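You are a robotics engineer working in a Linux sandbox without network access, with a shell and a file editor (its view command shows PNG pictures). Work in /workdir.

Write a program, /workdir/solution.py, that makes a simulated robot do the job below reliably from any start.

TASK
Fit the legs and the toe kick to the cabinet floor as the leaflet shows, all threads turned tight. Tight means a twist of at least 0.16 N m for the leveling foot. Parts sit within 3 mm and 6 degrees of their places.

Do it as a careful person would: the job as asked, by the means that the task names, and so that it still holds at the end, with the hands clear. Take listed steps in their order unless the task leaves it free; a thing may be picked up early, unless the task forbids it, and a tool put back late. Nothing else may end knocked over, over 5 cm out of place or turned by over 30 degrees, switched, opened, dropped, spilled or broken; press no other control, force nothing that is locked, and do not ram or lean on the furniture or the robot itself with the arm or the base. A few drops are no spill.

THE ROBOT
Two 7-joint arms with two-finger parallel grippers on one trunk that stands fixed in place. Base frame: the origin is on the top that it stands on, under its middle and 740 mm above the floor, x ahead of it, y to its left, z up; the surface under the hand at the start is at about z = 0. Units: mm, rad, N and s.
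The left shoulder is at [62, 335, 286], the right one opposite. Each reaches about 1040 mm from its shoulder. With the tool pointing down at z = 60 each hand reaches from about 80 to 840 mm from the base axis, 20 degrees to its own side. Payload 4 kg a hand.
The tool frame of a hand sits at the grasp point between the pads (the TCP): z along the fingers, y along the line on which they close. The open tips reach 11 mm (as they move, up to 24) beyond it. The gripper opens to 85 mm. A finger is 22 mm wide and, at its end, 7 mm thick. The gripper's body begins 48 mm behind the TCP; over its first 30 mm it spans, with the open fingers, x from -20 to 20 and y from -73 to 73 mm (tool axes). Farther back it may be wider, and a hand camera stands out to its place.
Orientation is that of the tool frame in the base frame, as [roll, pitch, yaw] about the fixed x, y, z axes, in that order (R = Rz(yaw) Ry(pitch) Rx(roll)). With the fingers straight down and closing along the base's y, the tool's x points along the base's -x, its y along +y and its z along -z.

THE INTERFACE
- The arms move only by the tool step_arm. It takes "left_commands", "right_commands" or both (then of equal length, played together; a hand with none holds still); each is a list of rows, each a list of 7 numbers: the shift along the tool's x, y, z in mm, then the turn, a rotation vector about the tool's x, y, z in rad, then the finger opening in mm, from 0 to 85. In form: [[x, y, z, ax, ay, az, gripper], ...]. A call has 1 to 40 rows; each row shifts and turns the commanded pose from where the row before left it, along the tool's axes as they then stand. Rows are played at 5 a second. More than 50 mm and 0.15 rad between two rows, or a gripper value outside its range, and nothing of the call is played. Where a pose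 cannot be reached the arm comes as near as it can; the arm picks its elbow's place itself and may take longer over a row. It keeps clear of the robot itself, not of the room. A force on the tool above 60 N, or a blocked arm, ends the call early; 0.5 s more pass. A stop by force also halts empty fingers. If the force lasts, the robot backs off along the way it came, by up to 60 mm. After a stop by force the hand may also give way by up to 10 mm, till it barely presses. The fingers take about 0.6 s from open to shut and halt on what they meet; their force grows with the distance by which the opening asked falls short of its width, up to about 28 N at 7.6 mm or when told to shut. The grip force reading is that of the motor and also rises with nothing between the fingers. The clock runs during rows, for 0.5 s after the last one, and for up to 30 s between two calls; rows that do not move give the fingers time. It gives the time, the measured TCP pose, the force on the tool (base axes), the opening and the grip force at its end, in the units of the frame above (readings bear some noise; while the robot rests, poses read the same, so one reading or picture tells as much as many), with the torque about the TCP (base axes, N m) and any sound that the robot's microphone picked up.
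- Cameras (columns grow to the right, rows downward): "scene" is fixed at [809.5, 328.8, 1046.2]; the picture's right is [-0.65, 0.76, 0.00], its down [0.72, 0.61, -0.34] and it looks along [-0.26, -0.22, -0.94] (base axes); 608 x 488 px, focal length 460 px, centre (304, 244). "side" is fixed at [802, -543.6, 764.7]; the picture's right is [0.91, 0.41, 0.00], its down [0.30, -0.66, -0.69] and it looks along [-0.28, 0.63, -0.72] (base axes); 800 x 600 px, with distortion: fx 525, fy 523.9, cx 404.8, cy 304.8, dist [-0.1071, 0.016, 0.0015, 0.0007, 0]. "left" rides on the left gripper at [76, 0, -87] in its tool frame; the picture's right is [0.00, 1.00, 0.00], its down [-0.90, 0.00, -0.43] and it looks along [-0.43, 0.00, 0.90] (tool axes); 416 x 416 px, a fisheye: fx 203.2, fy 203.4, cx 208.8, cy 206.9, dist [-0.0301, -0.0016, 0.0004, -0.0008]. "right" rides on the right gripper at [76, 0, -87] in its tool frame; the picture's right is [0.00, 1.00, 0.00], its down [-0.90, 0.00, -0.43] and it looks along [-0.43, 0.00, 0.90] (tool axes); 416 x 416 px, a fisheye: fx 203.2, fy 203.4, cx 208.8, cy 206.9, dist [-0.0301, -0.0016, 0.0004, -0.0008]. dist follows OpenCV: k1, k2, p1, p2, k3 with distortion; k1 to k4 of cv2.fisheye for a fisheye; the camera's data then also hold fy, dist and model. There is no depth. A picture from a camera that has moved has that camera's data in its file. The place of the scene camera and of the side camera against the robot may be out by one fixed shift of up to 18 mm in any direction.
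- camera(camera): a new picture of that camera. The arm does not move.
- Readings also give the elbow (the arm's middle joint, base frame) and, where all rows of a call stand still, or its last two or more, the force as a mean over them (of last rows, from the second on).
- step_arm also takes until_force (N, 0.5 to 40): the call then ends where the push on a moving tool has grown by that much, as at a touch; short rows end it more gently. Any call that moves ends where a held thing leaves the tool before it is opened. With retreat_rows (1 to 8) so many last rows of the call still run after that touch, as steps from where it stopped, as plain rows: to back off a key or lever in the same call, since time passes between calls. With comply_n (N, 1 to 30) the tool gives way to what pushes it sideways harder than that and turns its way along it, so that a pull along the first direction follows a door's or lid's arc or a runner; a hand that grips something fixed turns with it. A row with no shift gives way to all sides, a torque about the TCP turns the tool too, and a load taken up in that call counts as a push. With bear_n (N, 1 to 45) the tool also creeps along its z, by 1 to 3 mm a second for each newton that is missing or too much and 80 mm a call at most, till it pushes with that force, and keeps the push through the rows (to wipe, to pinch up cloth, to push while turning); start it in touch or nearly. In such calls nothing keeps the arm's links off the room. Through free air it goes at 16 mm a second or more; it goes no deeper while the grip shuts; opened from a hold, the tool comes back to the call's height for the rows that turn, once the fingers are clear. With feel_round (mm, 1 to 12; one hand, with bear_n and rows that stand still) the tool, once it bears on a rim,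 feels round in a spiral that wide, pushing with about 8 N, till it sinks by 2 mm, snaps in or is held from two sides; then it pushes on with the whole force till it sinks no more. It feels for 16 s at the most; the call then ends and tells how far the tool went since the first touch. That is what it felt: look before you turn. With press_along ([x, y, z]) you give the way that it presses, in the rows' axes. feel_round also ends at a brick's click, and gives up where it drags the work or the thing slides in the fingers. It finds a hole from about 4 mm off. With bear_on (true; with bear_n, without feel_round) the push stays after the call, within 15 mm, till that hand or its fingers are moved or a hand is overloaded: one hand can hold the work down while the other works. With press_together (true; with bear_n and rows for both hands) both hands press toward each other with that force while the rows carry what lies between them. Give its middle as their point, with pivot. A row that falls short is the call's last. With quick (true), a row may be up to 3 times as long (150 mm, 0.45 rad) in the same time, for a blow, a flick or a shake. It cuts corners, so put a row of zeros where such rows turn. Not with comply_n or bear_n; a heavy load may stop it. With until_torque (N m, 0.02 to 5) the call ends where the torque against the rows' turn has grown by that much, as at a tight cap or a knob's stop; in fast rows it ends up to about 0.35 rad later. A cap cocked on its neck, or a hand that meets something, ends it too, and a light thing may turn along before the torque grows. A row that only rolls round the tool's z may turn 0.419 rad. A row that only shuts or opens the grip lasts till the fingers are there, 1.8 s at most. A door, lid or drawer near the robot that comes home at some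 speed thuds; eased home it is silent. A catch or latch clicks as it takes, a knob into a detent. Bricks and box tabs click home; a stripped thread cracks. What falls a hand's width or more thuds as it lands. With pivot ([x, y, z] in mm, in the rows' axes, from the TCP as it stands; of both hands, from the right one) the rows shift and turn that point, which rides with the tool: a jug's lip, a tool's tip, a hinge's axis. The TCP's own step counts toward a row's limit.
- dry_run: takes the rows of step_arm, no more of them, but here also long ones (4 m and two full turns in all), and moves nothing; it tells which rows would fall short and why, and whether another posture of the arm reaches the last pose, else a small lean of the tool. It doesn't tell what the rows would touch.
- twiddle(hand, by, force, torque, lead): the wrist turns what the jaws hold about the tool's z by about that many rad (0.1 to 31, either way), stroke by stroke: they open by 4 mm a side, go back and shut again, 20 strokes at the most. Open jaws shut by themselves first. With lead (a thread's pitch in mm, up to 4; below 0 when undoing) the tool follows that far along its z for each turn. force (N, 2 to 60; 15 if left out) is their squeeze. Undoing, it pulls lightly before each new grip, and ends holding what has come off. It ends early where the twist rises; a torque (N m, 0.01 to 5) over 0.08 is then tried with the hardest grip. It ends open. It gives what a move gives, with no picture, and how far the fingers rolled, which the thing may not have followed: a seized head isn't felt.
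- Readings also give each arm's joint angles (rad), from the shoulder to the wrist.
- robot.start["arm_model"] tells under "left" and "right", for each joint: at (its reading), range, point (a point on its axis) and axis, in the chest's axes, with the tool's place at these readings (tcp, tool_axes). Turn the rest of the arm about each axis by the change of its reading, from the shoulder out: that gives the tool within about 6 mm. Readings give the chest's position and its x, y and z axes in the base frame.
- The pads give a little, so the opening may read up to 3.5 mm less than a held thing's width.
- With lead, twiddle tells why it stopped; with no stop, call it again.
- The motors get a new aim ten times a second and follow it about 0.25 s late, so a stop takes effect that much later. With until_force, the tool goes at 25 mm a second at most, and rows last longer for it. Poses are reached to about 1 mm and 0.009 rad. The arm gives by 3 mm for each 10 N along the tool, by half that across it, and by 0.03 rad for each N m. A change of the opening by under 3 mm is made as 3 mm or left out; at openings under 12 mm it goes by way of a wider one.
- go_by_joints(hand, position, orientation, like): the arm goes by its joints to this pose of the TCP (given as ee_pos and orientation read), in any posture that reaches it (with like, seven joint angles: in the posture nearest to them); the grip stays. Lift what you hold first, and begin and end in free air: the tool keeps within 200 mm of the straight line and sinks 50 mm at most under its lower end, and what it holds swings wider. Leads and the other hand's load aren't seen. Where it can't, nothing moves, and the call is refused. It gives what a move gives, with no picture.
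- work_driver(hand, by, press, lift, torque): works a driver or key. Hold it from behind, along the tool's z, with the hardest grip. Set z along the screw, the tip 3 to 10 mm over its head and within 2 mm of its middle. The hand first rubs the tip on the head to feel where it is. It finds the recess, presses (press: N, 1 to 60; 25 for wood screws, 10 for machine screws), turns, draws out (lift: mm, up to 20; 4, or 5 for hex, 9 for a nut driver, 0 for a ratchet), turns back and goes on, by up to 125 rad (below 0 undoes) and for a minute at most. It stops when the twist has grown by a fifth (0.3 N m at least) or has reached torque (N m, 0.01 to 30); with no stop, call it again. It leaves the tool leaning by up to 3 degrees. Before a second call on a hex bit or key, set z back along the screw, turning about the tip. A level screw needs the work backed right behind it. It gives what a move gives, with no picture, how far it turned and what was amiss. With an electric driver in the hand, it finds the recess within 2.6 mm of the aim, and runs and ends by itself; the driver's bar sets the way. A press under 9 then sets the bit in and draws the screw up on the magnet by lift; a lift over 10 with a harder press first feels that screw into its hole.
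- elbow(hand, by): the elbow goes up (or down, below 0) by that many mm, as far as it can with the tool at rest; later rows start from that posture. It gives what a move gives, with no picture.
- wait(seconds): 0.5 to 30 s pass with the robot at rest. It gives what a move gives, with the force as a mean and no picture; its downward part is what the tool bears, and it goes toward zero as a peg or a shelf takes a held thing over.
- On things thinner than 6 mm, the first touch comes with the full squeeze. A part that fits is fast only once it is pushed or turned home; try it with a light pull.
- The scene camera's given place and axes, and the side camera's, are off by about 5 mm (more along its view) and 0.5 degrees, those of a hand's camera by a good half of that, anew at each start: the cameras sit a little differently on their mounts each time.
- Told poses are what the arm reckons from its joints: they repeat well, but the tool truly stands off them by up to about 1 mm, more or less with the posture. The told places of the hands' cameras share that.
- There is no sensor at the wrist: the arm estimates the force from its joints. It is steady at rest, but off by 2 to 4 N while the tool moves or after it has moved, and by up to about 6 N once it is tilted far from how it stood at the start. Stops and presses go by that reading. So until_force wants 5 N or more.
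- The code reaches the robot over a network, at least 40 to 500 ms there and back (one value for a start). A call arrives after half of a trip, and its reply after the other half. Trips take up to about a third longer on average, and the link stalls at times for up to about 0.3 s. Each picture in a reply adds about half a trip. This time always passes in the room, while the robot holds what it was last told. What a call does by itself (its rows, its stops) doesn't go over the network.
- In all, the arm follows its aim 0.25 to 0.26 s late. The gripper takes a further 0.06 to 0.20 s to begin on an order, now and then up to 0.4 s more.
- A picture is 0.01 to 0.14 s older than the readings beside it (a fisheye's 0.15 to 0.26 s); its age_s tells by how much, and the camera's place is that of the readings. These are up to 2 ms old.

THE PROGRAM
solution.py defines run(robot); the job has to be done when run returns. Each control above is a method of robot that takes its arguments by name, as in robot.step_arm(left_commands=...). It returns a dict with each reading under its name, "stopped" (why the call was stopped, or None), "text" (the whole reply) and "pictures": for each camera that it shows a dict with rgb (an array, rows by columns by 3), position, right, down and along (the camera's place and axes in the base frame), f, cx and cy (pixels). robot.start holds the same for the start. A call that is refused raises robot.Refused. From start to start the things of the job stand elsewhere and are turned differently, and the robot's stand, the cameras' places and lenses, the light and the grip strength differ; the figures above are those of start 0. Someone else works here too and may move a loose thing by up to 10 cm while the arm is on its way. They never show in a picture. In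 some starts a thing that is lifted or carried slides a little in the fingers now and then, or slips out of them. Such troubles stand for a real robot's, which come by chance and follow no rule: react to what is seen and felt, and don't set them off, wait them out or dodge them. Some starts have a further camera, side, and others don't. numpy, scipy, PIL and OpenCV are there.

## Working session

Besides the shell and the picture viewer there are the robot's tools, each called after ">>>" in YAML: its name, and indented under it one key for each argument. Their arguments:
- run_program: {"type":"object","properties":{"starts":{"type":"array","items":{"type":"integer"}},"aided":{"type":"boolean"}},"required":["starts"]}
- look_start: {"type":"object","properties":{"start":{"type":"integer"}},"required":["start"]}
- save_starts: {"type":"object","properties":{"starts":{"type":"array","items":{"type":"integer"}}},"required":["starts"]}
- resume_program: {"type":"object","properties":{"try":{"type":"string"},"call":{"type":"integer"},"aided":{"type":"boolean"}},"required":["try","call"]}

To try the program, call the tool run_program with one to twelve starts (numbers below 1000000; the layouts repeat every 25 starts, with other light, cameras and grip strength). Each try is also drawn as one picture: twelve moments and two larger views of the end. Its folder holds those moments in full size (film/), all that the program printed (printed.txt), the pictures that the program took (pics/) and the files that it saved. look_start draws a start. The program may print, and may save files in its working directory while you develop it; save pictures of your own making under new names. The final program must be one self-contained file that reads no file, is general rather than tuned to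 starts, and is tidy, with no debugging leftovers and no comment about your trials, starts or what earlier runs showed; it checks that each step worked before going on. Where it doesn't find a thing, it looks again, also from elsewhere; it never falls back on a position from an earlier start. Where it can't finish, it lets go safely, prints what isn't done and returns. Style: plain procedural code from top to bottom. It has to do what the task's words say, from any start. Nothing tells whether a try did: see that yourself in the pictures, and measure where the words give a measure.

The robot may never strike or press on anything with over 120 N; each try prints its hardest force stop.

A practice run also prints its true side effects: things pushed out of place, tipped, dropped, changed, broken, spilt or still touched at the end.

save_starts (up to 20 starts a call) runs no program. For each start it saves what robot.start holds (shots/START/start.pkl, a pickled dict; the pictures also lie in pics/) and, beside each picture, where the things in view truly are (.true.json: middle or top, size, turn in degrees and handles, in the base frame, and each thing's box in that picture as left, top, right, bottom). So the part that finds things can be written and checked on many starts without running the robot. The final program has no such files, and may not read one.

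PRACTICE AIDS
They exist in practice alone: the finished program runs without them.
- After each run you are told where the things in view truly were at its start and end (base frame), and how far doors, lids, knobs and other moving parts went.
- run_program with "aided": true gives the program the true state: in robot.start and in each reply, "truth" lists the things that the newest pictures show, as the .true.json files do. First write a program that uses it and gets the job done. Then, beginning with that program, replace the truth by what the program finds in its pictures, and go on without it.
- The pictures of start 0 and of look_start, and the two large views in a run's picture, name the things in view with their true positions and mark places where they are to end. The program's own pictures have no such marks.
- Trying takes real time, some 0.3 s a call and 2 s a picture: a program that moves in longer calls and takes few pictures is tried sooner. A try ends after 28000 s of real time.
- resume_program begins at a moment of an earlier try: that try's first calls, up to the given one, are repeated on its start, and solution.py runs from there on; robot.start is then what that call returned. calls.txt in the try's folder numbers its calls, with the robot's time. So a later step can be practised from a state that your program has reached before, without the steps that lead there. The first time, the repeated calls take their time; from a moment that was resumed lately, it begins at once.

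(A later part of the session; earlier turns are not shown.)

```bash
cd /workdir; cat src/a_geometry.py src/b_things.py
```

```text
"""Fits the legs and the toe kick to a cabinet floor.

Order of the leaflet: four leg tubes into the sockets, two rings over the tubes of the toe kick
side, four leveling feet screwed tight, the toe kick board hooked into the rings.

Every thing is a model made of convex solids. The hand cameras find the models in their pictures;
the same models tell which grips are free. Lengths are in mm, and a pose is a 4 x 4 matrix.
"""
import functools
import itertools

import cv2
import numpy as np
from scipy import ndimage
from scipy.spatial.transform import Rotation

X, Y, Z = np.eye(3)
HANDS = ("left", "right")


# ---------------------------------------------------------------- poses

def frame(place=(0, 0, 0), turn=(0, 0, 0)):
    """The pose with this place and this rotation vector."""
    pose = np.eye(4)
    pose[:3, :3] = cv2.Rodrigues(np.array(turn, float))[0]
    pose[:3, 3] = place
    return pose


def turned(axis, degrees):
    return frame(turn=np.asarray(axis) * np.radians(degrees))


def inverse(pose):
    back = np.eye(4)
    back[:3, :3] = pose[:3, :3].T
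    back[:3, 3] = -pose[:3, :3].T @ pose[:3, 3]
    return back


def apply(pose, points):
    return np.asarray(points, float) @ pose[:3, :3].T + pose[:3, 3]


def unit(vectors):
    return vectors / (np.linalg.norm(vectors, axis=-1, keepdims=True) + 1e-12)


def rotation_vector(matrix):
    return Rotation.from_matrix(matrix[:3, :3]).as_rotvec()


def swing(start, end):
    """The rotation vector of the shortest turn from one direction to another."""
    axis = np.cross(start, end)
    if np.linalg.norm(axis) < 1e-9:
        axis = np.cross(start, X if abs(start[0]) < 0.9 else Y) * 1e-9
    return axis / np.linalg.norm(axis) * np.arctan2(np.linalg.norm(axis), start @ end)


def yaw_of(pose):
    return np.degrees(np.arctan2(pose[1, 0] - pose[0, 1], pose[0, 0] + pose[1, 1]))


def tilt_of(pose):
    return np.degrees(np.arccos(np.clip(pose[2, 2], -1, 1)))


# ---------------------------------------------------------------- models

def rectangle(x0, x1, y0, y1):
    return np.array([[x0, y0], [x1, y0], [x1, y1], [x0, y1]], float)


def circle(radius, corners=24):
    angles = np.arange(corners) * 2 * np.pi / corners
    return radius * np.stack([np.cos(angles), np.sin(angles)], 1)


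def edge_samples(starts, ends, first, second, spacing):
    """Rows of: point, direction of its edge, and the two vectors that belong to that edge."""
    rows = []
    for a, b, u, v in zip(starts, ends, first, second):
        count = int(np.linalg.norm(b - a) / spacing + 0.987)
        points = a + (np.arange(count)[:, None] + 0.5) / max(count, 1) * (b - a)
        rows.append(np.hstack([points, np.tile(np.r_[unit(b - a), u, v], (count, 1))]))
    return np.vstack(rows).reshape(-1, 4, 3)


def prism(outline, z0, z1, pose=np.eye(4), spacing=2.5):
    """A convex solid: an anticlockwise outline drawn up from z0 to z1, then put at the pose."""
    count = len(outline)
    low, high = (apply(pose, np.c_[outline, np.full(count, z)]) for z in (z0, z1))
    up = np.tile(pose[:3, 2], (count, 1))
    sides = unit(np.cross(np.roll(low, -1, 0) - low, up))
    normals = np.vstack([sides, up[0], -up[0]])
    edges = edge_samples(np.vstack([low, high, low]),
                         np.vstack([np.roll(low, -1, 0), np.roll(high, -1, 0), high]),
                         np.vstack([sides, sides, sides]),
                         np.vstack([-up, up, np.roll(sides, 1, 0)]), spacing)
    corners = np.vstack([low, high])
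    radius = np.linalg.norm(corners - corners.mean(0), axis=1).max()
    return {"normals": normals, "offsets": (corners @ normals.T).max(0), "edges": edges,
            "hull": np.vstack([corners, edges[::4, 0]]) if radius > 50 else corners,
            "middle": corners.mean(0), "radius": radius}


def opening_rim(outline, z, pose=np.eye(4), spacing=2.0):
    """The rim of a dark opening in a face that looks along the pose's z."""
    points = apply(pose, np.c_[outline, np.full(len(outline), z)])
    ends = np.roll(points, -1, 0)
    up = np.tile(pose[:3, 2], (len(points), 1))
    return edge_samples(points, ends, up, unit(np.cross(ends - points, up)), spacing)


def model(solids, rims=(), screen=None, contrast="light"):
    """Solids, rims of openings in them, a model that hides them, and the map that outlines them."""
    hull = np.vstack([solid["hull"] for solid in solids])
    ends = np.cumsum([len(solid["hull"]) for solid in solids])
    middle = (hull.min(0) + hull.max(0)) / 2
    return {"solids": list(solids), "edges": np.vstack([solid["edges"] for solid in solids]),
            "rims": np.vstack(list(rims) + [np.zeros((0, 4, 3))]), "screen": screen, "contrast": contrast,
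            "hull": hull, "spans": list(zip(np.r_[0, ends[:-1]], ends)), "middle": middle,
            "radius": np.linalg.norm(hull - middle, axis=1).max()}


def distance_to(shape, pose, points):
    """How far each point lies outside the shape (at least); below zero inside it."""
    local = apply(inverse(pose), points)
    return np.min([(local @ solid["normals"].T - solid["offsets"]).max(-1)
                   for solid in shape["solids"]], axis=0)


def entry_of_rays(shape, pose, origin, ends):
    """The share of the way from origin to each end at which the ray meets the shape, or inf."""
    back = inverse(pose)
    origin = apply(back, origin)
    rays = apply(back, ends) - origin
    squares = (rays * rays).sum(1)
    entry = np.full(len(rays), np.inf)
    for solid in shape["solids"]:
        towards = solid["middle"] - origin
        near = np.nonzero(towards @ towards - np.maximum(rays @ towards, 0) ** 2 / squares
                          < solid["radius"] ** 2)[0]
        if len(near):
            rates = rays[near] @ solid["normals"].T + 1e-12
            shares = (solid["offsets"] - solid["normals"] @ origin) / rates
            first = np.where(rates < 0, shares, 0).max(1).clip(0)
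            last = np.where(rates > 0, shares, np.inf).min(1)
            entry[near] = np.minimum(entry[near], np.where(first < last, first, np.inf))
    return entry


# ---------------------------------------------------------------- the things of the job

SOCKETS = [(72, 105), (72, -105), (-72, 105), (-72, -105)]      # the first two: toe kick side
PANEL_TOP, SOCKET_TOP, TUBE_LENGTH, FOOT_LENGTH, BOARD_HEIGHT = 18, 40, 90, 42, 85


def socket_solids(x, y):
    at = frame((x, y, 0))
    solids = [prism(rectangle(-22, 35.6 if x > 0 else 22, -22, 22), PANEL_TOP, SOCKET_TOP, at),
              prism(rectangle(-12, 12, -36, 36), PANEL_TOP, 21, at)]
    if x > 0:
        solids += [prism(rectangle(24, 35.6, side - 2.6, side + 2.6), 30, 46, at)
                   for side in (-19.4, 19.4)]
    return solids


def lobes():
    """Six pointed bars whose ends are the twelve lobes of a foot's head."""
    half = np.array([[21.8, -5.5], [24.3, -1], [24.3, 1], [21.8, 5.5]])
    return [prism(np.vstack([half, -half]), 28.5, 41.3, turned(Z, angle)) for angle in range(0, 180, 30)]


def hook_solids(y):
    """Plate, bridge and tongue."""
    return [prism(rectangle(-7.6, -6, y - 13.5, y + 13.5), 42, 66.5, spacing=1.5),
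            prism(rectangle(-15.5, -6, y - 9.2, y + 9.2), 43, 51.4, spacing=1.5),
            prism(rectangle(-15.5, -11.9, y - 9.2, y + 9.2), 27.5, 51.4, spacing=1.5)]


SLAB = prism(rectangle(-6, 6, -150, 150), 0, BOARD_HEIGHT, spacing=5)
SHAPES = {
    "tube": model([prism(rectangle(-10.8, 10.8, -10.8, 10.8), 0, 22, spacing=1.2),
                   prism(circle(15.9), 22, TUBE_LENGTH)], [opening_rim(circle(10.3), TUBE_LENGTH)]),
    "ring": model([prism(circle(20.5), 0, 20), prism(rectangle(17.5, 35.4, -15.1, 15.1), 0, 20)],
                  [opening_rim(rectangle(27, 32.4, -10.7, 10.7), 20), opening_rim(circle(16.6), 20)],
                  contrast="woody"),
    "foot": model([prism(circle(9.4, 16), 0, 29), prism(circle(19.5, 12), 29, FOOT_LENGTH)] + lobes()),
    "hooks": model(hook_solids(105) + hook_solids(-105), screen=model([SLAB]), contrast="woody"),
    "board": model([SLAB] + hook_solids(105) + hook_solids(-105)),
    "sockets": model(sum((socket_solids(x, y) for x, y in SOCKETS), [])),
    "floor": model([prism(rectangle(-130, 130, -150, 150), 0, PANEL_TOP, spacing=8)]
                   + sum((socket_solids(x, y) for x, y in SOCKETS), [])),
    "rack": model([prism(rectangle(-150, 150, -130, 130), 0, 34, spacing=8),
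                   prism(rectangle(-124, -96, -66, 46), 34, 52, spacing=200)]),
    "stand": model([prism(rectangle(-95, 95, -100, 100), 0, 20, spacing=8)]),
    "leaflet": model([prism(np.array([[-96, 0], [97, 0], [-96, 266]]), -210, 210, turned(X, 90), 12)]),
    "arm base": model([prism(circle(52, 12), 0, 340, spacing=100)]),
}
FLAT_TOPS = {"floor": PANEL_TOP, "rack": 34, "stand": 20}
TALL_THINGS = ("board", "leaflet", "arm base")
# How a part can rest: its tilt, how deep it stands in a hole, and the odds of that.
RESTS = {"tube": [(0, 0, 1), (0, 16, 1), (90, 0, 1), (180, 0, 0.8)], "ring": [(0, 0, 1), (90, 0, 0.8)],
         "foot": [(0, 0, 1), (0, 28, 1), (61, 0, 1), (90, 0, 1), (180, 0, 0.9)],
         "board": [(0, 0, 1), (90, 0, 0.9), (-80, 0, 0.9)]}
LIKE_TURNS = {"tube": (0, 22, 45, 67), "foot": (0, 10, 20), "ring": (0,)}
DARK_PARTS = {"tube": "tube", "ring": "ring", "foot": "foot", "floor": "sockets", "board": "hooks"}


# ---------------------------------------------------------------- the gripper

def finger_tip(opening):
    """How far the finger tips reach beyond the TCP."""
    return np.sqrt(57.5 ** 2 - (opening / 2 - 5.7) ** 2) - 33.2


@functools.lru_cache(maxsize=None)
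def gripper_shape(opening):
    """The gripper with its wrist and camera in the tool frame, at an opening in whole mm."""
    tip, pad = finger_tip(opening), opening / 2
    joint = np.array([pad + 7.5, tip - 44.3])
    closing = np.arcsin(36.8 / 57.5) - np.arcsin((pad - 5.7) / 57.5)
    crank = np.array([30.6, -84]) + 31.8 * np.array([np.cos(closing - 0.13), np.sin(closing - 0.13)])
    pins = np.array([joint, joint + (18.2, -6.8), crank, (30.6, -84), (13, -77.5)])
    links = (pins[:, None] + circle(7, 8)).reshape(-1, 2)
    finger = np.array([[pad, tip], [pad + 7.5, tip], [pad + 14, tip - 38], [pad, tip - 42]])
    across = np.array([[0, 0, 1, 0], [1, 0, 0, 0], [0, 1, 0, 0], [0, 0, 0, 1]], float)
    solids = []
    for side in (1, -1):
        for outline, half in ((finger, 11), (links, 20)):
            hull = cv2.convexHull((outline * (side, 1)).astype(np.float32))[:, 0].astype(float)
            solids.append(prism(hull, -half, half, across, 6))
    solids.append(prism(circle(1, 12) * (38, 44), -140, -63, spacing=12))
    seen = model(solids)
    solids.append(prism(rectangle(40, 100, -24, 24), -122, -72, spacing=8))
    solids.append(prism(circle(50, 12), -350, -125, spacing=30))
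    solids.append(prism(rectangle(20, 80, -8, 8), -122, -72, spacing=15))
    return {"seen": seen, "whole": model(solids), "points": model(solids)["edges"][:, 0]}


SHAPES["gripper"] = gripper_shape(85)["whole"]
```

```bash
cd /workdir; cat src/e_motion.py src/f_plans.py
```

```text
# ---------------------------------------------------------------- the arms

UPPER_ARM, FOREARM, WRIST_BEHIND = 420.9, 314.3, 309.5
SIDE = {"left": 1, "right": -1}


def pointing_down(place, heading=0.0, lean=0.0):
    """A tool pose with the camera towards the heading; a lean raises the camera's side."""
    return frame(place) @ turned(Z, heading) @ turned(X, 180) @ turned(Y, lean)


def tool_pose(job, hand):
    pose = frame(job["last"][hand + "_ee_pos"])
    pose[:3, :3] = Rotation.from_euler("xyz", job["last"][hand + "_orientation"]).as_matrix()
    return pose


def joints_of(job, hand):
    return np.array(job["last"][hand + "_joint angles"], float)


def arm_of(start, hand):
    told = start["arm_model"][hand]
    chest = frame(start["chest position"])
    chest[:3, :3] = np.array(start["chest axes"]).T
    tool = frame(told["tcp"])
    tool[:3, :3] = Rotation.from_matrix(np.array(told["tool_axes"]).T).as_matrix()
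    points = apply(chest, told["point"])
    return {"at": np.array(told["at"]), "range": np.array(told["range"]), "tool": chest @ tool,
            "points": points, "axes": unit(np.array(told["axis"]) @ chest[:3, :3].T),
            "shoulder": np.r_[points[0, :2], points[1, 2]]}


def forward(arm, joints):
    """The tool's pose at these joint angles."""
    pose = np.eye(4)
    for point, axis, angle in zip(arm["points"], arm["axes"], joints - arm["at"]):
        pose = pose @ frame(point, axis * angle) @ frame(-point)
    return pose @ arm["tool"]


def posture(arm, poses):
    """The joint angles for tool poses, with the elbow straight above the line to the wrist."""
    def dot(a, b):
        return (a * b).sum(-1)

    along, across = poses[..., :3, 2], -poses[..., :3, 1]
    wrist = poses[..., :3, 3] - WRIST_BEHIND * along - arm["shoulder"]
    span, out = np.linalg.norm(wrist, axis=-1), unit(wrist * (1, 1, 0))
    rise = np.arcsin(wrist[..., 2] / span) + np.arccos(
        np.clip((UPPER_ARM ** 2 + span ** 2 - FOREARM ** 2) / (2 * UPPER_ARM * span), -1, 1))
    upper = np.cos(rise)[..., None] * out + np.sin(rise)[..., None] * Z
    fore, elbow_axis = unit(wrist - UPPER_ARM * upper), np.cross(Z, out)
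    hinge = unit(np.cross(fore, along))
    side = np.sign(arm["shoulder"][1])
    return np.stack([-side * np.arctan2(out[..., 1], out[..., 0]), np.pi / 2 - rise, 0 * rise,
                     np.arccos(dot(upper, fore).clip(-1, 1)),
                     side * np.arctan2(dot(hinge, np.cross(fore, elbow_axis)), dot(hinge, elbow_axis)),
                     np.arccos(dot(fore, along).clip(-1, 1)),
                     side * np.arctan2(dot(across, np.cross(along, hinge)), dot(across, hinge))], axis=-1)


def strain(arm, poses):
    """How hard each pose is for the arm: 0 with ease, infinite near a stop or a singular posture."""
    angles = np.abs(posture(arm, poses))
    angles[..., 1] = posture(arm, poses)[..., 1]
    shares = np.array([(angles[..., joint] - easy) / (limit - easy) for joint, easy, limit in (
        (0, 0.8, 1.3), (1, 0.3, 0.1), (3, 0.9, 0.45), (3, 2.1, 2.42), (4, 0.7, 1.5),
        (5, 0.7, 0.35), (5, 1.7, 1.92), (6, 1.2, 2.7))]).clip(0)
    return np.where(shares.max(0) < 1, (shares ** 2).sum(0), np.inf)


def line(start, end, step):
    """Evenly spaced poses from start to end."""
    shift, turn = end[:3, 3] - start[:3, 3], rotation_vector(end @ inverse(start))
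    count = int(max(np.linalg.norm(shift) / step, np.linalg.norm(turn) / 0.12)) + 1
    return [frame(start[:3, 3] + shift * share, turn * share) @ frame(-start[:3, 3]) @ start
            for share in np.arange(1, count + 1) / count]


def play(job, hand, poses, opening=None, **options):
    """Moves the tool through the poses. Returns why it stopped early, or None."""
    if opening is not None:
        job["opening"][hand] = float(opening)
    before, rows = tool_pose(job, hand), []
    for pose in poses:
        step = inverse(before) @ pose
        rows.append([*step[:3, 3].tolist(), *rotation_vector(step).tolist(), job["opening"][hand]])
        before = pose
    for first in range(0, len(rows), 40):
        job["last"] = job["robot"].step_arm(**{hand + "_commands": rows[first:first + 40]}, **options)
        if job["last"]["stopped"]:
            return job["last"]["stopped"]
    return None


def move(job, hand, goal, opening=None, step=30, **options):
    """A straight move."""
    return play(job, hand, line(tool_pose(job, hand), goal, step) + ([] if options else [goal]),
                opening, **options)


def swing_to(job, hand, goal):
    """A move by the joints, through free air. Returns why it failed, or None."""
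    try:
        job["last"] = job["robot"].go_by_joints(
            hand=hand, position=goal[:3, 3].tolist(), like=posture(job["arms"][hand], goal).tolist(),
            orientation=Rotation.from_matrix(goal[:3, :3]).as_euler("xyz").tolist())
    except job["robot"].Refused as refusal:
        return f"refused: {refusal}"
    return job["last"]["stopped"]


# ---------------------------------------------------------------- planning

APPROACH = 60           # the straight last stretch to a grip, and the first one away from it
ABOVE_ALL = 150         # no part of the job stands as high as this
LEANS = (0, 10, 20, 30, 45, 60, 75, 90, 105, 120, 135)
# Ways to grip: the point between the pads, the width there, the camera's headings round the part,
# and how far the finger tips may reach past that point (the farther, the firmer).
HOLDS = {"tube": [((0, 0, 74), 32, range(0, 360, 15), (17, 12, 7))],
         "foot": [((0, 0, 35), 47.5, range(15, 360, 30), (9, 4.5, 2)),
                  ((0, 0, 13), 19, range(15, 360, 30), (9, 5))],
         "ring": [((0, 0, 10), 41, (0, 180), (7, 4)), ((7.5, 0, 10), 56, (90, 270), (6.5, 4))],
         "board": [((0, 0, 67), 12, (90, 270), (19,))]}
# How far above its seat a part first meets what takes it.
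TRAVEL_IN = {"tube": 22, "ring": 68, "foot": 16, "board": 100}


def shifted(poses, shift):
    poses = np.array(poses)
    poses[..., :3, 3] += shift
    return poses


def backed(poses, distance):
    """Tool poses drawn back along the fingers."""
    return shifted(poses, -distance * poses[..., :3, 2])


def obstacles(job, hand, *left_out):
    other = HANDS[1 - HANDS.index(hand)]
    return ([thing for thing in job["things"] if not any(thing is out for out in left_out)]
            + [{"kind": "gripper", "pose": tool_pose(job, other)}])


def room(tool, opening, things, load=None):
    """How near the gripper, and the part that it holds, come to the table or a thing; 30 at most."""
    points = gripper_shape(int(opening))["points"]
    if load is not None:
        points = np.vstack([points, apply(load["held"], SHAPES[load["kind"]]["edges"][::3, 0])])
    points = apply(tool, points)
    least = min(30, points[:, 2].min())
    for thing in things:
        shape = SHAPES[thing["kind"]]
        near = np.linalg.norm(points - apply(thing["pose"], shape["middle"]), axis=1) < shape["radius"] + 30
        if near.any():
            least = min(least, distance_to(shape, thing["pose"], points[near]).min())
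    return least


def raised(arm, pose, height):
    """The pose lifted towards a height, as far as the arm gets with ease."""
    poses = np.array([shifted(pose, Z * up) for up in np.linspace(0, max(0, height - pose[2, 3]), 8)])
    return poses[max([0, *np.nonzero(np.isfinite(strain(arm, poses)))[0]])]


def routes(job, hand, goal, opening, load=None):
    """Free ways to a goal: the poses between which the arm goes by its joints, high enough for it."""
    arm, start, things = job["arms"][hand], tool_pose(job, hand), obstacles(job, hand, load)
    hangs = 30 if load is None else SHAPES[load["kind"]]["radius"] * (2 if load["kind"] != "board" else 0.6)
    heights = [ABOVE_ALL + hangs + extra for extra in (0, 40, -30, 90)]
    if np.linalg.norm((goal - start)[:2, 3]) < 130:
        heights = [0, max(start[2, 3], goal[2, 3]) + 30] + heights
    hub = pointing_down((480, SIDE[hand] * 250, 240))
    for between, height in itertools.product(([], [hub]), heights):
        corners = [raised(arm, pose, height) for pose in [start, *between, goal]]
        joints = posture(arm, np.array(corners))
        joints[0] += joints_of(job, hand) - posture(arm, start)
        swept = (forward(arm, angles) for first, last in zip(joints, joints[1:])
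                 for angles in np.linspace(first, last, int(np.abs(last - first).max() / 0.07) + 2))
        if (all(room(pose, opening, things, load) > 15 for pose in swept)
                and all(room(pose, opening, things, load) > min(5, room(end, opening, things, load) - 1)
                        for end, corner in ((start, corners[0]), (goal, corners[-1]))
                        for pose in line(end, corner, 20))):
            yield corners


def viewpoints(job, hand, place, taken, part=None):
    """Tool poses from which the camera sees a place, best first, and not as the taken views do."""
    arm, things, start = job["arms"][hand], obstacles(job, hand), tool_pose(job, hand)
    options = list(itertools.product(range(0, 360, 20), (-30, -15, 0, 15, 30, 45), (115, 170)))
    poses = np.array([pointing_down(place, heading, lean) @ frame((0, 0, -distance))
                      for heading, lean, distance in options])
    eyes = poses[:, :3, :3] @ np.array([76, 0, -87]) + poses[:, :3, 3]
    costs = (strain(arm, poses) + [abs(lean + 10) / 40 + distance / 150 for _, lean, distance in options]
             + np.linalg.norm(poses[:, :3, :3] - start[:3, :3], axis=(1, 2)) / 4)
    for view in taken:
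        costs += np.clip(unit(eyes - place) @ unit(view["camera"][:3, 3] - place) - 0.8, 0, 1) * 20
    screens = [(SHAPES[thing["kind"]], thing["pose"]) for thing in things
               if thing is not part or thing["kind"] == "board"]
    for index in np.argsort(costs)[:np.isfinite(costs).sum()]:
        if room(poses[index], 85, things) > 20 and all(
                entry_of_rays(shape, pose, eyes[index], place[None])[0] > 0.95 for shape, pose in screens):
            yield poses[index]


@functools.lru_cache(maxsize=None)
def grips_of(kind):
    """All grips on a kind of part: the tool in the part's frame, the width, and a cost."""
    grips = []
    for rank, (point, width, headings, depths) in enumerate(HOLDS[kind]):
        for heading, depth, lean in itertools.product(headings, depths, {*LEANS, *(-a for a in LEANS)}):
            end_on = max(0, 1 - abs(lean - 25) / 22) if kind == "tube" else 0
            grips.append((pointing_down(point, heading, lean) @ frame((0, 0, depth - finger_tip(width))),
                          width, 0.6 * (1 - depth / depths[0]) + 1.5 * end_on + rank))
    return [np.array(column) for column in zip(*grips)]


def hover_over(tools, kind):
    """From where the camera sees both the held part and the place that takes it."""
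    return shifted(tools, Z * (TRAVEL_IN[kind] + 35) - 30 * unit(tools[..., :3, 0] * (1, 1, 0)))


def lean_cost(tools, most):
    leans = np.degrees(np.arccos(np.clip(-tools[..., 2, 2], -1, 1)))
    return np.where(leans < most, leans / 45 + (leans / 45) ** 2, np.inf)


def free_opening(tools, width, part, things):
    """The widest fitting opening with which the fingers can come to a grip and leave it, or None."""
    for opening in (width + 24, width + 12):
        if (room(tools, width, things) > 1.4 and all(
                room(backed(tools, back), opening, things) > 1.4 + back / 15
                and room(backed(tools, back), opening, [part]) > 1 for back in (0, 15, 35, APPROACH))):
            return opening
    return None


def plans(job, part, goals, hands=HANDS):
    """Ways to bring a part to one of the goals, best first. A goal is a pose and its cost."""
    kind, options = part["kind"], []
    grips, widths, grip_costs = grips_of(kind)
    ends, end_costs = np.array([pose for pose, _ in goals]), np.array([cost for _, cost in goals])
    for hand in hands:
        arm, takes = job["arms"][hand], part["pose"] @ grips
        costs = (grip_costs + lean_cost(takes, 62) + max(0, -SIDE[hand] * part["pose"][1, 3]) / 80
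                 + np.max([strain(arm, poses) for poses in (
                     takes, backed(takes, APPROACH), shifted(takes, Z * 80))], axis=0))
        good = np.nonzero(np.isfinite(costs))[0]
        puts = ends[None] @ grips[good][:, None]
        totals = (costs[good][:, None] + end_costs + 1.5 * lean_cost(puts, 52)
                  + np.max([strain(arm, poses) for poses in (
                      puts, backed(puts, APPROACH), hover_over(puts, kind))], axis=0))
        options += [(totals[row, end], hand, good[row], end) for row, end in np.argwhere(np.isfinite(totals))]
    openings = {}
    for cost, hand, grip, end in sorted(options):
        things, take, put = obstacles(job, hand, part), part["pose"] @ grips[grip], ends[end] @ grips[grip]
        if grip not in openings:
            openings[grip] = free_opening(take, widths[grip], part, things)
            if any(room(shifted(take, Z * up), widths[grip], things) < 1.4 for up in (25, 50, 80)):
                openings[grip] = None
        release = openings[grip] and free_opening(put, widths[grip], dict(part, pose=ends[end]), things)
        if release and all(room(shifted(put, Z * up), widths[grip], things) > 2.5 for up in (20, 45, 70)):
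            yield {"hand": hand, "grip": grips[grip], "width": widths[grip], "opening": openings[grip],
                   "release": release, "goal": ends[end], "cost": cost}


def seat_of(job, kind, socket):
    """Where a part belongs. A foot's seat is where it stands in the bore, before it is turned."""
    floor = job["floor"]["pose"]
    if kind == "board":
        return floor @ frame((115.3, 0, PANEL_TOP))
    return floor @ frame((*SOCKETS[socket], {"tube": PANEL_TOP, "ring": SOCKET_TOP, "foot": 92}[kind]))


def seat_goals(job, kind, socket):
    turns = {"tube": range(0, 360, 90), "foot": range(0, 360, 15)}.get(kind, [0])
    return [(seat_of(job, kind, socket) @ turned(Z, angle), 0) for angle in turns]


def rest_goals(job, part):
    """Poses on the panel's free middle from which a part is easier to take than it is now."""
    kind, goals = part["kind"], []
    for x, heading, (tilt, sunk, _) in itertools.product((0, -70, 70), range(0, 360, 30), RESTS[kind]):
        pose = resting(kind, apply(job["floor"]["pose"], (x, 0, 0)), PANEL_TOP, heading, tilt)
        if not sunk and 0 <= tilt < 180 and all(
                distance_to(SHAPES[thing["kind"]], thing["pose"], apply(pose, SHAPES[kind]["hull"])).min() > 8
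                for thing in job["things"] if thing is not part and thing is not job["floor"]):
            goals.append((pose, tilt / 15 + abs(x) / 200))
    return goals
```

```bash
cd /workdir; cat src/g_looks.py src/h_job.py
```

```text
# ---------------------------------------------------------------- getting about and looking

NEEDED = {"tube": 4, "ring": 2, "foot": 4, "board": 1}
# Place and heading of the left hand for the pictures of the table; the right one mirrors them.
SURVEY = [(590, 480, 270, 90), (380, 430, 230, 100), (440, 290, 270, 90), (620, 290, 270, 90),
          (590, 120, 270, 90), (400, 130, 270, 90), (350, -10, 270, 90), (540, -20, 270, 90),
          (390, 210, 270, -90), (560, 440, 270, -90)]
# The same, from the floor's middle, for the pictures that tell how the camera sits.
FLOOR_VIEWS = [(0, 100, 190, -90), (0, -10, 130, -90), (-60, 0, 130, 0), (0, 10, 130, 90), (-80, 60, 200, 0)]


def others(job, *left_out):
    return [thing for thing in job["things"] if not any(thing is out for out in left_out)]


def middle_of(part):
    return apply(part["pose"], SHAPES[part["kind"]]["middle"])


def missing_kinds(job):
    return [kind for kind, count in NEEDED.items() if sum(t["kind"] == kind for t in job["things"]) < count]


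def look(job, hand):
    picture = job["robot"].camera(camera=hand)["pictures"][hand]
    view = view_of(picture, hand, tool_pose(job, hand), job["last"][hand + "_grip_width"])
    return develop(job, view) if hand in job["wood"] else view


def set_fingers(job, hand, opening):
    return play(job, hand, [tool_pose(job, hand)], opening)


def travel(job, hand, goal, opening=None, load=None):
    """Takes the tool to a goal on a free way. Returns why it failed, or None."""
    opening = job["opening"][hand] if opening is None else opening
    widest = job["last"][hand + "_grip_width"] if load else max(opening, job["opening"][hand])
    stop = "no free way"
    for refusals in range(3):
        corners = next(itertools.islice(routes(job, hand, goal, widest, load), refusals, None), None)
        if corners is None:
            break
        stop = None
        if corners[0][2, 3] > tool_pose(job, hand)[2, 3] + 3:
            stop = move(job, hand, corners[0], opening)
        elif opening != job["opening"][hand]:
            stop = set_fingers(job, hand, opening)
        for corner in corners[1:]:
            stop = stop or swing_to(job, hand, corner)
        if corners[-1][2, 3] > goal[2, 3] + 1:
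            stop = stop or move(job, hand, goal)
        if not (stop or "").startswith("refused"):
            break
    if not stop and np.linalg.norm((tool_pose(job, hand) - goal)[:3, 3]) > 8:
        stop = "fell short"
    return stop


def park(job, hand):
    """Takes the hand up and to its own side, out of the other's way."""
    goal = pointing_down((480, SIDE[hand] * 420, 290))
    if np.abs(tool_pose(job, hand) - goal).max() > 10 and travel(job, hand, goal, 85):
        move(job, hand, raised(job["arms"][hand], tool_pose(job, hand), 290))
        swing_to(job, hand, goal)


def work_with(job, hand):
    park(job, HANDS[1 - HANDS.index(hand)])


def tour(job, hand, stations, origin=(0, 0, 0), load=None):
    """Pictures from a list of places and headings, as far as the hand gets to them."""
    poses = [pointing_down(np.add(origin, (x, SIDE[hand] * y, z)), SIDE[hand] * heading)
             for x, y, z, heading in stations]
    return [look(job, hand) for pose in poses
            if np.isfinite(strain(job["arms"][hand], pose)) and not travel(job, hand, pose, load=load)]


def look_at(job, hand, place, views, part=None):
    """Adds to the views one of the place from a new side."""
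    for pose in itertools.islice(viewpoints(job, hand, np.array(place), views, part), 3):
        if not travel(job, hand, pose):
            return views + [look(job, hand)]
    return views


def shift_floor(job, pose):
    """Gives the floor a new pose; what is fitted to it goes along."""
    change = pose @ inverse(job["floor"]["pose"])
    for thing in job["things"]:
        if thing is job["floor"] or "socket" in thing:
            thing["pose"] = change @ thing["pose"]


def check_floor(job, views):
    """Updates the floor's pose from close views. False if it is not where it was."""
    pose, matched = fit("sockets", job["floor"]["pose"], views, (3, 3, 0.01, 0.01, 0.01, 1),
                        others(job, job["floor"]), reaches=(7, 5, 3, 2.5, 2.5))
    if matched > 0.35:
        shift_floor(job, pose)
    return matched > 0.35


def find_floor(job, views):
    pose, quality = find_big("floor", views, others(job, job["floor"]))
    if quality > 0.5:
        shift_floor(job, pose)
    return quality > 0.5


def find_parts(job, views, cells):
    """Adds the missing parts that the views show over these cells of the table, and returns them."""
    added = []
    for group, key, radius in ((["board"], "orange", 200), (["tube", "ring", "foot"], "dark", 35)):
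        for place in lumps(views, job["things"], cells, key, radius) if set(group) & {*missing_kinds(job)} else []:
            kinds = [kind for kind in missing_kinds(job) if kind in group]
            if kinds and all(np.linalg.norm(middle_of(part) - place) > 25 for part in added):
                part = identify(place, kinds, views, job["things"])
                if part and part["purity"] > 0.3 and (part["matched"] > 0.3 or key == "orange"):
                    added.append(part)
                    job["things"].append(part)
    return added


def calibrate_cameras(job, views):
    """Measures the cameras' colours and how they sit. False if the floor is not to be seen."""
    for hand in HANDS:
        job["wood"][hand] = wood_colour([view for view in views if view["hand"] == hand])
    if not find_floor(job, [develop(job, view) for view in views]):
        return False
    for hand in HANDS[::-1]:
        work_with(job, hand)
        close = tour(job, hand, FLOOR_VIEWS, job["floor"]["pose"][:3, 3])
        own = close + [develop(job, view) for view in views if view["hand"] == hand]
        mount = job["mounts"][hand]
        if calibrate(job, hand, job["floor"]["pose"], own)[1] < 0.45:
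            job["mounts"][hand] = mount
            return False
    return True


def survey(job):
    """Looks over the whole table and finds everything anew that is not fitted."""
    views = []
    for hand in HANDS:
        work_with(job, hand)
        views += tour(job, hand, SURVEY)
    if len(views) < 6:
        return
    job["calibrated"] = job["calibrated"] or calibrate_cameras(job, views)
    job["things"] = [thing for thing in job["things"]
                     if thing["kind"] in ("arm base", "floor") or "socket" in thing]
    if not find_floor(job, [develop(job, view) for view in views]):
        return
    for kind in ("rack", "stand", "leaflet"):
        pose, quality = find_big(kind, views, job["things"])
        if quality > 0.25:
            job["things"].append({"kind": kind, "pose": pose})
    find_parts(job, views, TABLE)


def search_near(job, hand, part, views=()):
    """Forgets where a part was, and looks for it round that place."""
    job["things"], place, views = others(job, part), middle_of(part), list(views)
    for _ in range(4 - len(views)):
        views = look_at(job, hand, (*place[:2], 70), views)
    first = np.clip((place[:2] - TABLE[0, 0]) // CELL - 40, 0, None).astype(int)
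    cells = TABLE[first[0]:first[0] + 81, first[1]:first[1] + 81]
    for found in find_parts(job, views, cells) if views and cells.size else []:
        found["failures"] = part.get("failures", 0)
        if np.linalg.norm((middle_of(found) - place)[:2]) < 25 and found["kind"] != "board":
            found["seen by"] = hand


def inspect(job, hand, part):
    """Measures a loose part from close by, or finds where it has gone."""
    work_with(job, hand)
    views = []
    for end in (1, -1):
        place = apply(part["pose"], (-16, 105 * end, 52)) if part["kind"] == "board" else middle_of(part)
        views = look_at(job, hand, place, views, part)
    pose, matched = refine(part["kind"], part["pose"], views, others(job, part)) if views else (None, 0)
    if matched > (0.45 if part["kind"] == "board" else 0.6):
        part["pose"], part["seen by"] = pose, hand
    else:
        search_near(job, hand, part, views)


# ---------------------------------------------------------------- handling the parts

def settle(job, hand, goal):
    """A straight move that is corrected till the tool stands where it should."""
    for _ in range(3):
        stop = move(job, hand, goal, step=15)
        if stop or np.linalg.norm((tool_pose(job, hand) - goal)[:3, 3]) < 0.5:
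            return stop
    return None


def holds(job, plan):
    return abs(job["last"][plan["hand"] + "_grip_width"] - plan["width"] + 0.5) < 4


def pose_in_hand(job, hand, part):
    part["pose"] = tool_pose(job, hand) @ part["held"]
    return part["pose"]


def let_go(job, hand, opening):
    set_fingers(job, hand, opening)
    return move(job, hand, backed(tool_pose(job, hand), APPROACH), step=15)


def take(job, part, plan):
    """Grips a part and lifts it. False if the hand does not hold it afterwards."""
    hand, kind = plan["hand"], part["kind"]
    if travel(job, hand, backed(part["pose"] @ plan["grip"], APPROACH), plan["opening"]):
        return False
    pose, matched = fit("hooks" if kind == "board" else kind, part["pose"], [look(job, hand)],
                        (1.5, 1.5, 0.3, 0.5, 0.5, 0.3 if kind == "board" else 2), others(job, part))
    if matched < 0.35 and kind != "board":
        return False
    tool = pose @ plan["grip"]
    if move(job, hand, backed(tool, 35), step=15) or move(job, hand, tool, step=4, until_force=12):
        move(job, hand, backed(tool, APPROACH), step=15)
        return False
    if np.linalg.norm((tool_pose(job, hand) - tool)[:3, 3]) > 1:
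        move(job, hand, tool)
    part["held"] = inverse(tool_pose(job, hand)) @ pose
    set_fingers(job, hand, 0)
    if not holds(job, plan):
        let_go(job, hand, plan["opening"])
        return False
    move(job, hand, shifted(tool, Z * 80), step=12)
    pose_in_hand(job, hand, part)
    return holds(job, plan)


def measure_in_hand(job, hand, part, view):
    """Updates how the part sits between the fingers."""
    between_pads = view["tool"] @ frame((0, 0, 10))
    for slack, reaches in (((1.5, 0.7, 1.5, 0.7, 1.5, 3), (4, 4, 3, 2.5, 2.5)),
                           ((5, 0.7, 8, 0.7, 10, 5), (14, 8, 5, 3, 2.5))):
        pose, matched = refine(part["kind"], pose_in_hand(job, hand, part), [view], others(job, part),
                               slack, between_pads, reaches)
        if matched > 0.55:
            part["held"] = inverse(view["tool"]) @ pose
            return True
    return False


def fitted(job, kind, socket):
    return next((part for part in job["things"] if part["kind"] == kind and part.get("socket") == socket), None)


def sight_target(job, part, plan, goal):
    """Carries the part over its goal (floor's frame) and measures both. False if that fails."""
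    hand = plan["hand"]
    for _ in range(2):
        hover = hover_over(job["floor"]["pose"] @ goal @ inverse(part["held"]), part["kind"])
        if travel(job, hand, hover, load=part) or not holds(job, plan):
            return None
        view = look(job, hand)
        measure_in_hand(job, hand, part, view)
        pose_in_hand(job, hand, part)
        if check_floor(job, [view]):
            return view
        find_floor(job, tour(job, hand, SURVEY[4:9], load=part) or [view])
    return None


def lower(job, hand, part, pose, step, force):
    """Lowers the held part towards a pose, till it touches. Returns how far short of it it stays."""
    move(job, hand, pose @ inverse(part["held"]), step=step, until_force=force)
    return pose_in_hand(job, hand, part)[2, 3] - pose[2, 3]


def feel_in(job, hand, width):
    tool = tool_pose(job, hand)
    return play(job, hand, [tool] * 10, bear_n=10, feel_round=width, press_along=(-tool[2, :3]).tolist())


def push_in(job, hand, part, mouth, seat):
    """Leads the held part into the mouth of its place, and down to its seat. True if it gets there."""
    if settle(job, hand, shifted(mouth, Z * 5) @ inverse(part["held"])):
        return False
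    if lower(job, hand, part, shifted(mouth, -Z * 7), 2, 6) > 3.5:
        feel_in(job, hand, 3)
    if pose_in_hand(job, hand, part)[2, 3] > mouth[2, 3] - 2.5:
        return False
    felt = (part["pose"] - mouth)[:3, 3] * (0.5, 0.5, 0)
    for _ in range(2):
        if part["pose"][2, 3] > seat[2, 3] + 12:
            lower(job, hand, part, shifted(seat, felt + Z * 9), 4, 9)
        if lower(job, hand, part, shifted(seat, felt - Z * 3), 2, 9) < 5:
            return True
    return False


def insert(job, part, plan, socket):
    """Fits the held tube, ring or foot. False if it is not seated; the hand may still hold it."""
    hand, kind = plan["hand"], part["kind"]
    goal = inverse(job["floor"]["pose"]) @ plan["goal"]
    for twist in (0, 0, 3, -3):
        view = sight_target(job, part, plan, goal)
        if view is None:
            return False
        seat = job["floor"]["pose"] @ goal
        if kind != "ring":
            period = 90 if kind == "tube" else 1
            seat = seat @ turned(Z, period * round(yaw_of(inverse(seat) @ part["pose"]) / period))
        seat = seat @ turned(Z, twist)
        mouth = shifted(seat, Z * TRAVEL_IN[kind])
        if kind != "tube":
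            tube = fitted(job, "tube", socket)
            tube["pose"] = fit("tube", tube["pose"], [view], (0.5, 0.5, 0.3, 1.5, 1.5, 0.01), others(job, tube),
                               frame(apply(tube["pose"], (0, 0, 11))), (7, 5, 3, 2.5, 2.5))[0]
            mouth[:2, 3] = apply(tube["pose"], (0, 0, TUBE_LENGTH))[:2]
            seat[:2, 3] = apply(tube["pose"], (0, 0, seat[2, 3] - PANEL_TOP))[:2]
        if push_in(job, hand, part, mouth, seat) and holds(job, plan):
            part["pose"], part["socket"] = seat, socket
            let_go(job, hand, plan["release"])
            return True
        if not holds(job, plan):
            return False
        move(job, hand, shifted(tool_pose(job, hand), Z * (mouth[2, 3] + 25 - part["pose"][2, 3])), step=6)
    return False


def confirm(job, hand, part, seat):
    """Whether a part that was let go is seen in its seat; looks from elsewhere in doubt."""
    views = [look(job, hand)]
    for _ in range(3):
        check_floor(job, views)
        pose, matched = fit("hooks" if part["kind"] == "board" else part["kind"], part["pose"], views,
                            (1.5, 1.5, 2, 1.5, 1.5, 4), others(job, part))
        wanted = seat(job)
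        if matched > 0.4 and np.linalg.norm((pose - wanted)[:3, 3]) < 3 and tilt_of(pose) < 5:
            part["pose"] = pose
            return True
        views = look_at(job, hand, middle_of(part), views, part)
    return False


def lay_down(job, part, plan, goal):
    """Sets the held part down on the panel."""
    hand, goal = plan["hand"], inverse(job["floor"]["pose"]) @ goal
    if sight_target(job, part, plan, goal) is None:
        return False
    goal = job["floor"]["pose"] @ goal
    if not move(job, hand, shifted(goal, Z * 8) @ inverse(part["held"]), step=15):
        lower(job, hand, part, shifted(goal, -Z * 2), 2, 6)
    let_go(job, hand, plan["release"])
    return True


def tighten(job, foot):
    """Screws a foot that stands in its bore tight. True if it ends tight and at its depth."""
    socket = foot["socket"]
    tools = np.array([pointing_down(foot["pose"][:3, 3] + (0, 0, 46), heading) for heading in range(0, 360, 15)])
    costs = {hand: strain(job["arms"][hand], backed(tools, APPROACH))
             + np.abs(posture(job["arms"][hand], tools)[:, 6]) / 10 for hand in HANDS}
    hand = min(HANDS, key=lambda hand: costs[hand].min() - 0.3 * (hand == foot["seen by"]))
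    work_with(job, hand)
    tool = tools[costs[hand].argmin()]
    if travel(job, hand, backed(tool, APPROACH), 70):
        return False
    view = look(job, hand)
    check_floor(job, [view])
    foot["pose"], matched = refine("foot", foot["pose"], [view], others(job, foot), (3, 3, 1, 1, 1, 12))
    if matched < 0.4:
        return False
    tool[:3, 3] = apply(foot["pose"], (0, 0, 35)) + (0, 0, 11)
    if move(job, hand, backed(tool, 25), step=15) or move(job, hand, tool, step=4, until_force=12):
        move(job, hand, backed(tool, APPROACH), step=15)
        return False
    settle(job, hand, tool)
    for _ in range(3):
        job["last"] = job["robot"].twiddle(hand=hand, by=25, force=20, torque=0.25, lead=4)
        tight = "rose to the torque" in job["last"]["text"]
        if tight or job["last"]["stopped"]:
            break
    foot["pose"] = shifted(foot["pose"], Z * (tool_pose(job, hand) - tool)[2, 3])
    let_go(job, hand, 70)
    return confirm(job, hand, foot, lambda job: shifted(seat_of(job, "foot", socket), -Z * 12)) and tight


def hang_board(job, board, plan):
    return False


# ---------------------------------------------------------------- the job

def choose(job, kind, socket):
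    """The loose part that is best taken next, its plan, and whether that plan ends in the seat."""
    parts = [part for part in job["things"] if part["kind"] == kind and "socket" not in part]
    for direct in (True, False):
        options = []
        for part in parts:
            goals = seat_goals(job, kind, socket) if direct else rest_goals(job, part)
            failures = part.get("failures", 0)
            ways = list(itertools.islice(plans(job, part, goals), 1 + 6 * (failures // 2))) if goals else []
            if ways:
                options.append((ways[-1]["cost"] + failures - 0.7 * ("seen by" in part), part, ways[-1]))
        if options:
            return (*min(options, key=lambda option: option[0])[1:], direct)
    return None, None, False


def fit_part(job, kind, socket):
    """One attempt at bringing a part of this kind to its seat."""
    for _ in range(5):
        if kind in missing_kinds(job):
            survey(job)
        part, plan, direct = choose(job, kind, socket)
        if part is None:
            return survey(job)
        if part.get("seen by") == plan["hand"]:
            break
        inspect(job, plan["hand"], part)
    else:
        return None
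    hand = plan["hand"]
    work_with(job, hand)
    if take(job, part, plan):
        if not direct:
            lay_down(job, part, plan, plan["goal"])
        elif hang_board(job, part, plan) if kind == "board" else insert(job, part, plan, socket):
            if confirm(job, hand, part, lambda job: seat_of(job, kind, socket)):
                return None
            del part["socket"]
    part["failures"] = part.get("failures", 0) + 1
    search_near(job, hand, part)
    return None


def open_steps(job):
    """What is still to do, in the leaflet's order; the socket farthest from the parts comes first."""
    steps = []
    for kind, count in NEEDED.items():
        loose = [middle_of(part) for part in job["things"] if part["kind"] == kind and "socket" not in part]
        source = np.mean(loose, axis=0) if loose else np.zeros(3)
        if kind == "foot":
            steps += [("tighten", part["socket"]) for part in job["things"]
                      if part["kind"] == "foot" and "socket" in part and not part.get("tight")]
        steps += sorted([(kind, socket) for socket in range(count) if not fitted(job, kind, socket)],
                        key=lambda step: -np.linalg.norm(seat_of(job, *step)[:3, 3] - source))
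    return steps


def run(robot):
    floor = {"kind": "floor", "pose": frame((0, 0, -1000))}
    job = {"robot": robot, "last": robot.start, "opening": {hand: 85.0 for hand in HANDS},
           "arms": {hand: arm_of(robot.start, hand) for hand in HANDS}, "floor": floor,
           "mounts": {hand: np.eye(4) for hand in HANDS}, "wood": {}, "calibrated": False}
    job["things"] = [floor] + [{"kind": "arm base", "pose": frame(arm["shoulder"] * (1, 1, 0))}
                               for arm in job["arms"].values()]
    for hand in HANDS:
        park(job, hand)
    for _ in range(3):
        if not job["calibrated"]:
            survey(job)
    attempts = {}
    while job["calibrated"] and open_steps(job):
        step = kind, socket = open_steps(job)[0]
        attempts[step] = attempts.get(step, 0) + 1
        if attempts[step] > (1 if kind == "board" else 4):
            break
        if kind == "tighten":
            foot = fitted(job, "foot", socket)
            foot["tight"] = tighten(job, foot)
        else:
            fit_part(job, kind, socket)
    for hand in HANDS:
        park(job, hand)
    for kind, socket in open_steps(job):
        print("Not done:", kind, socket)
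```

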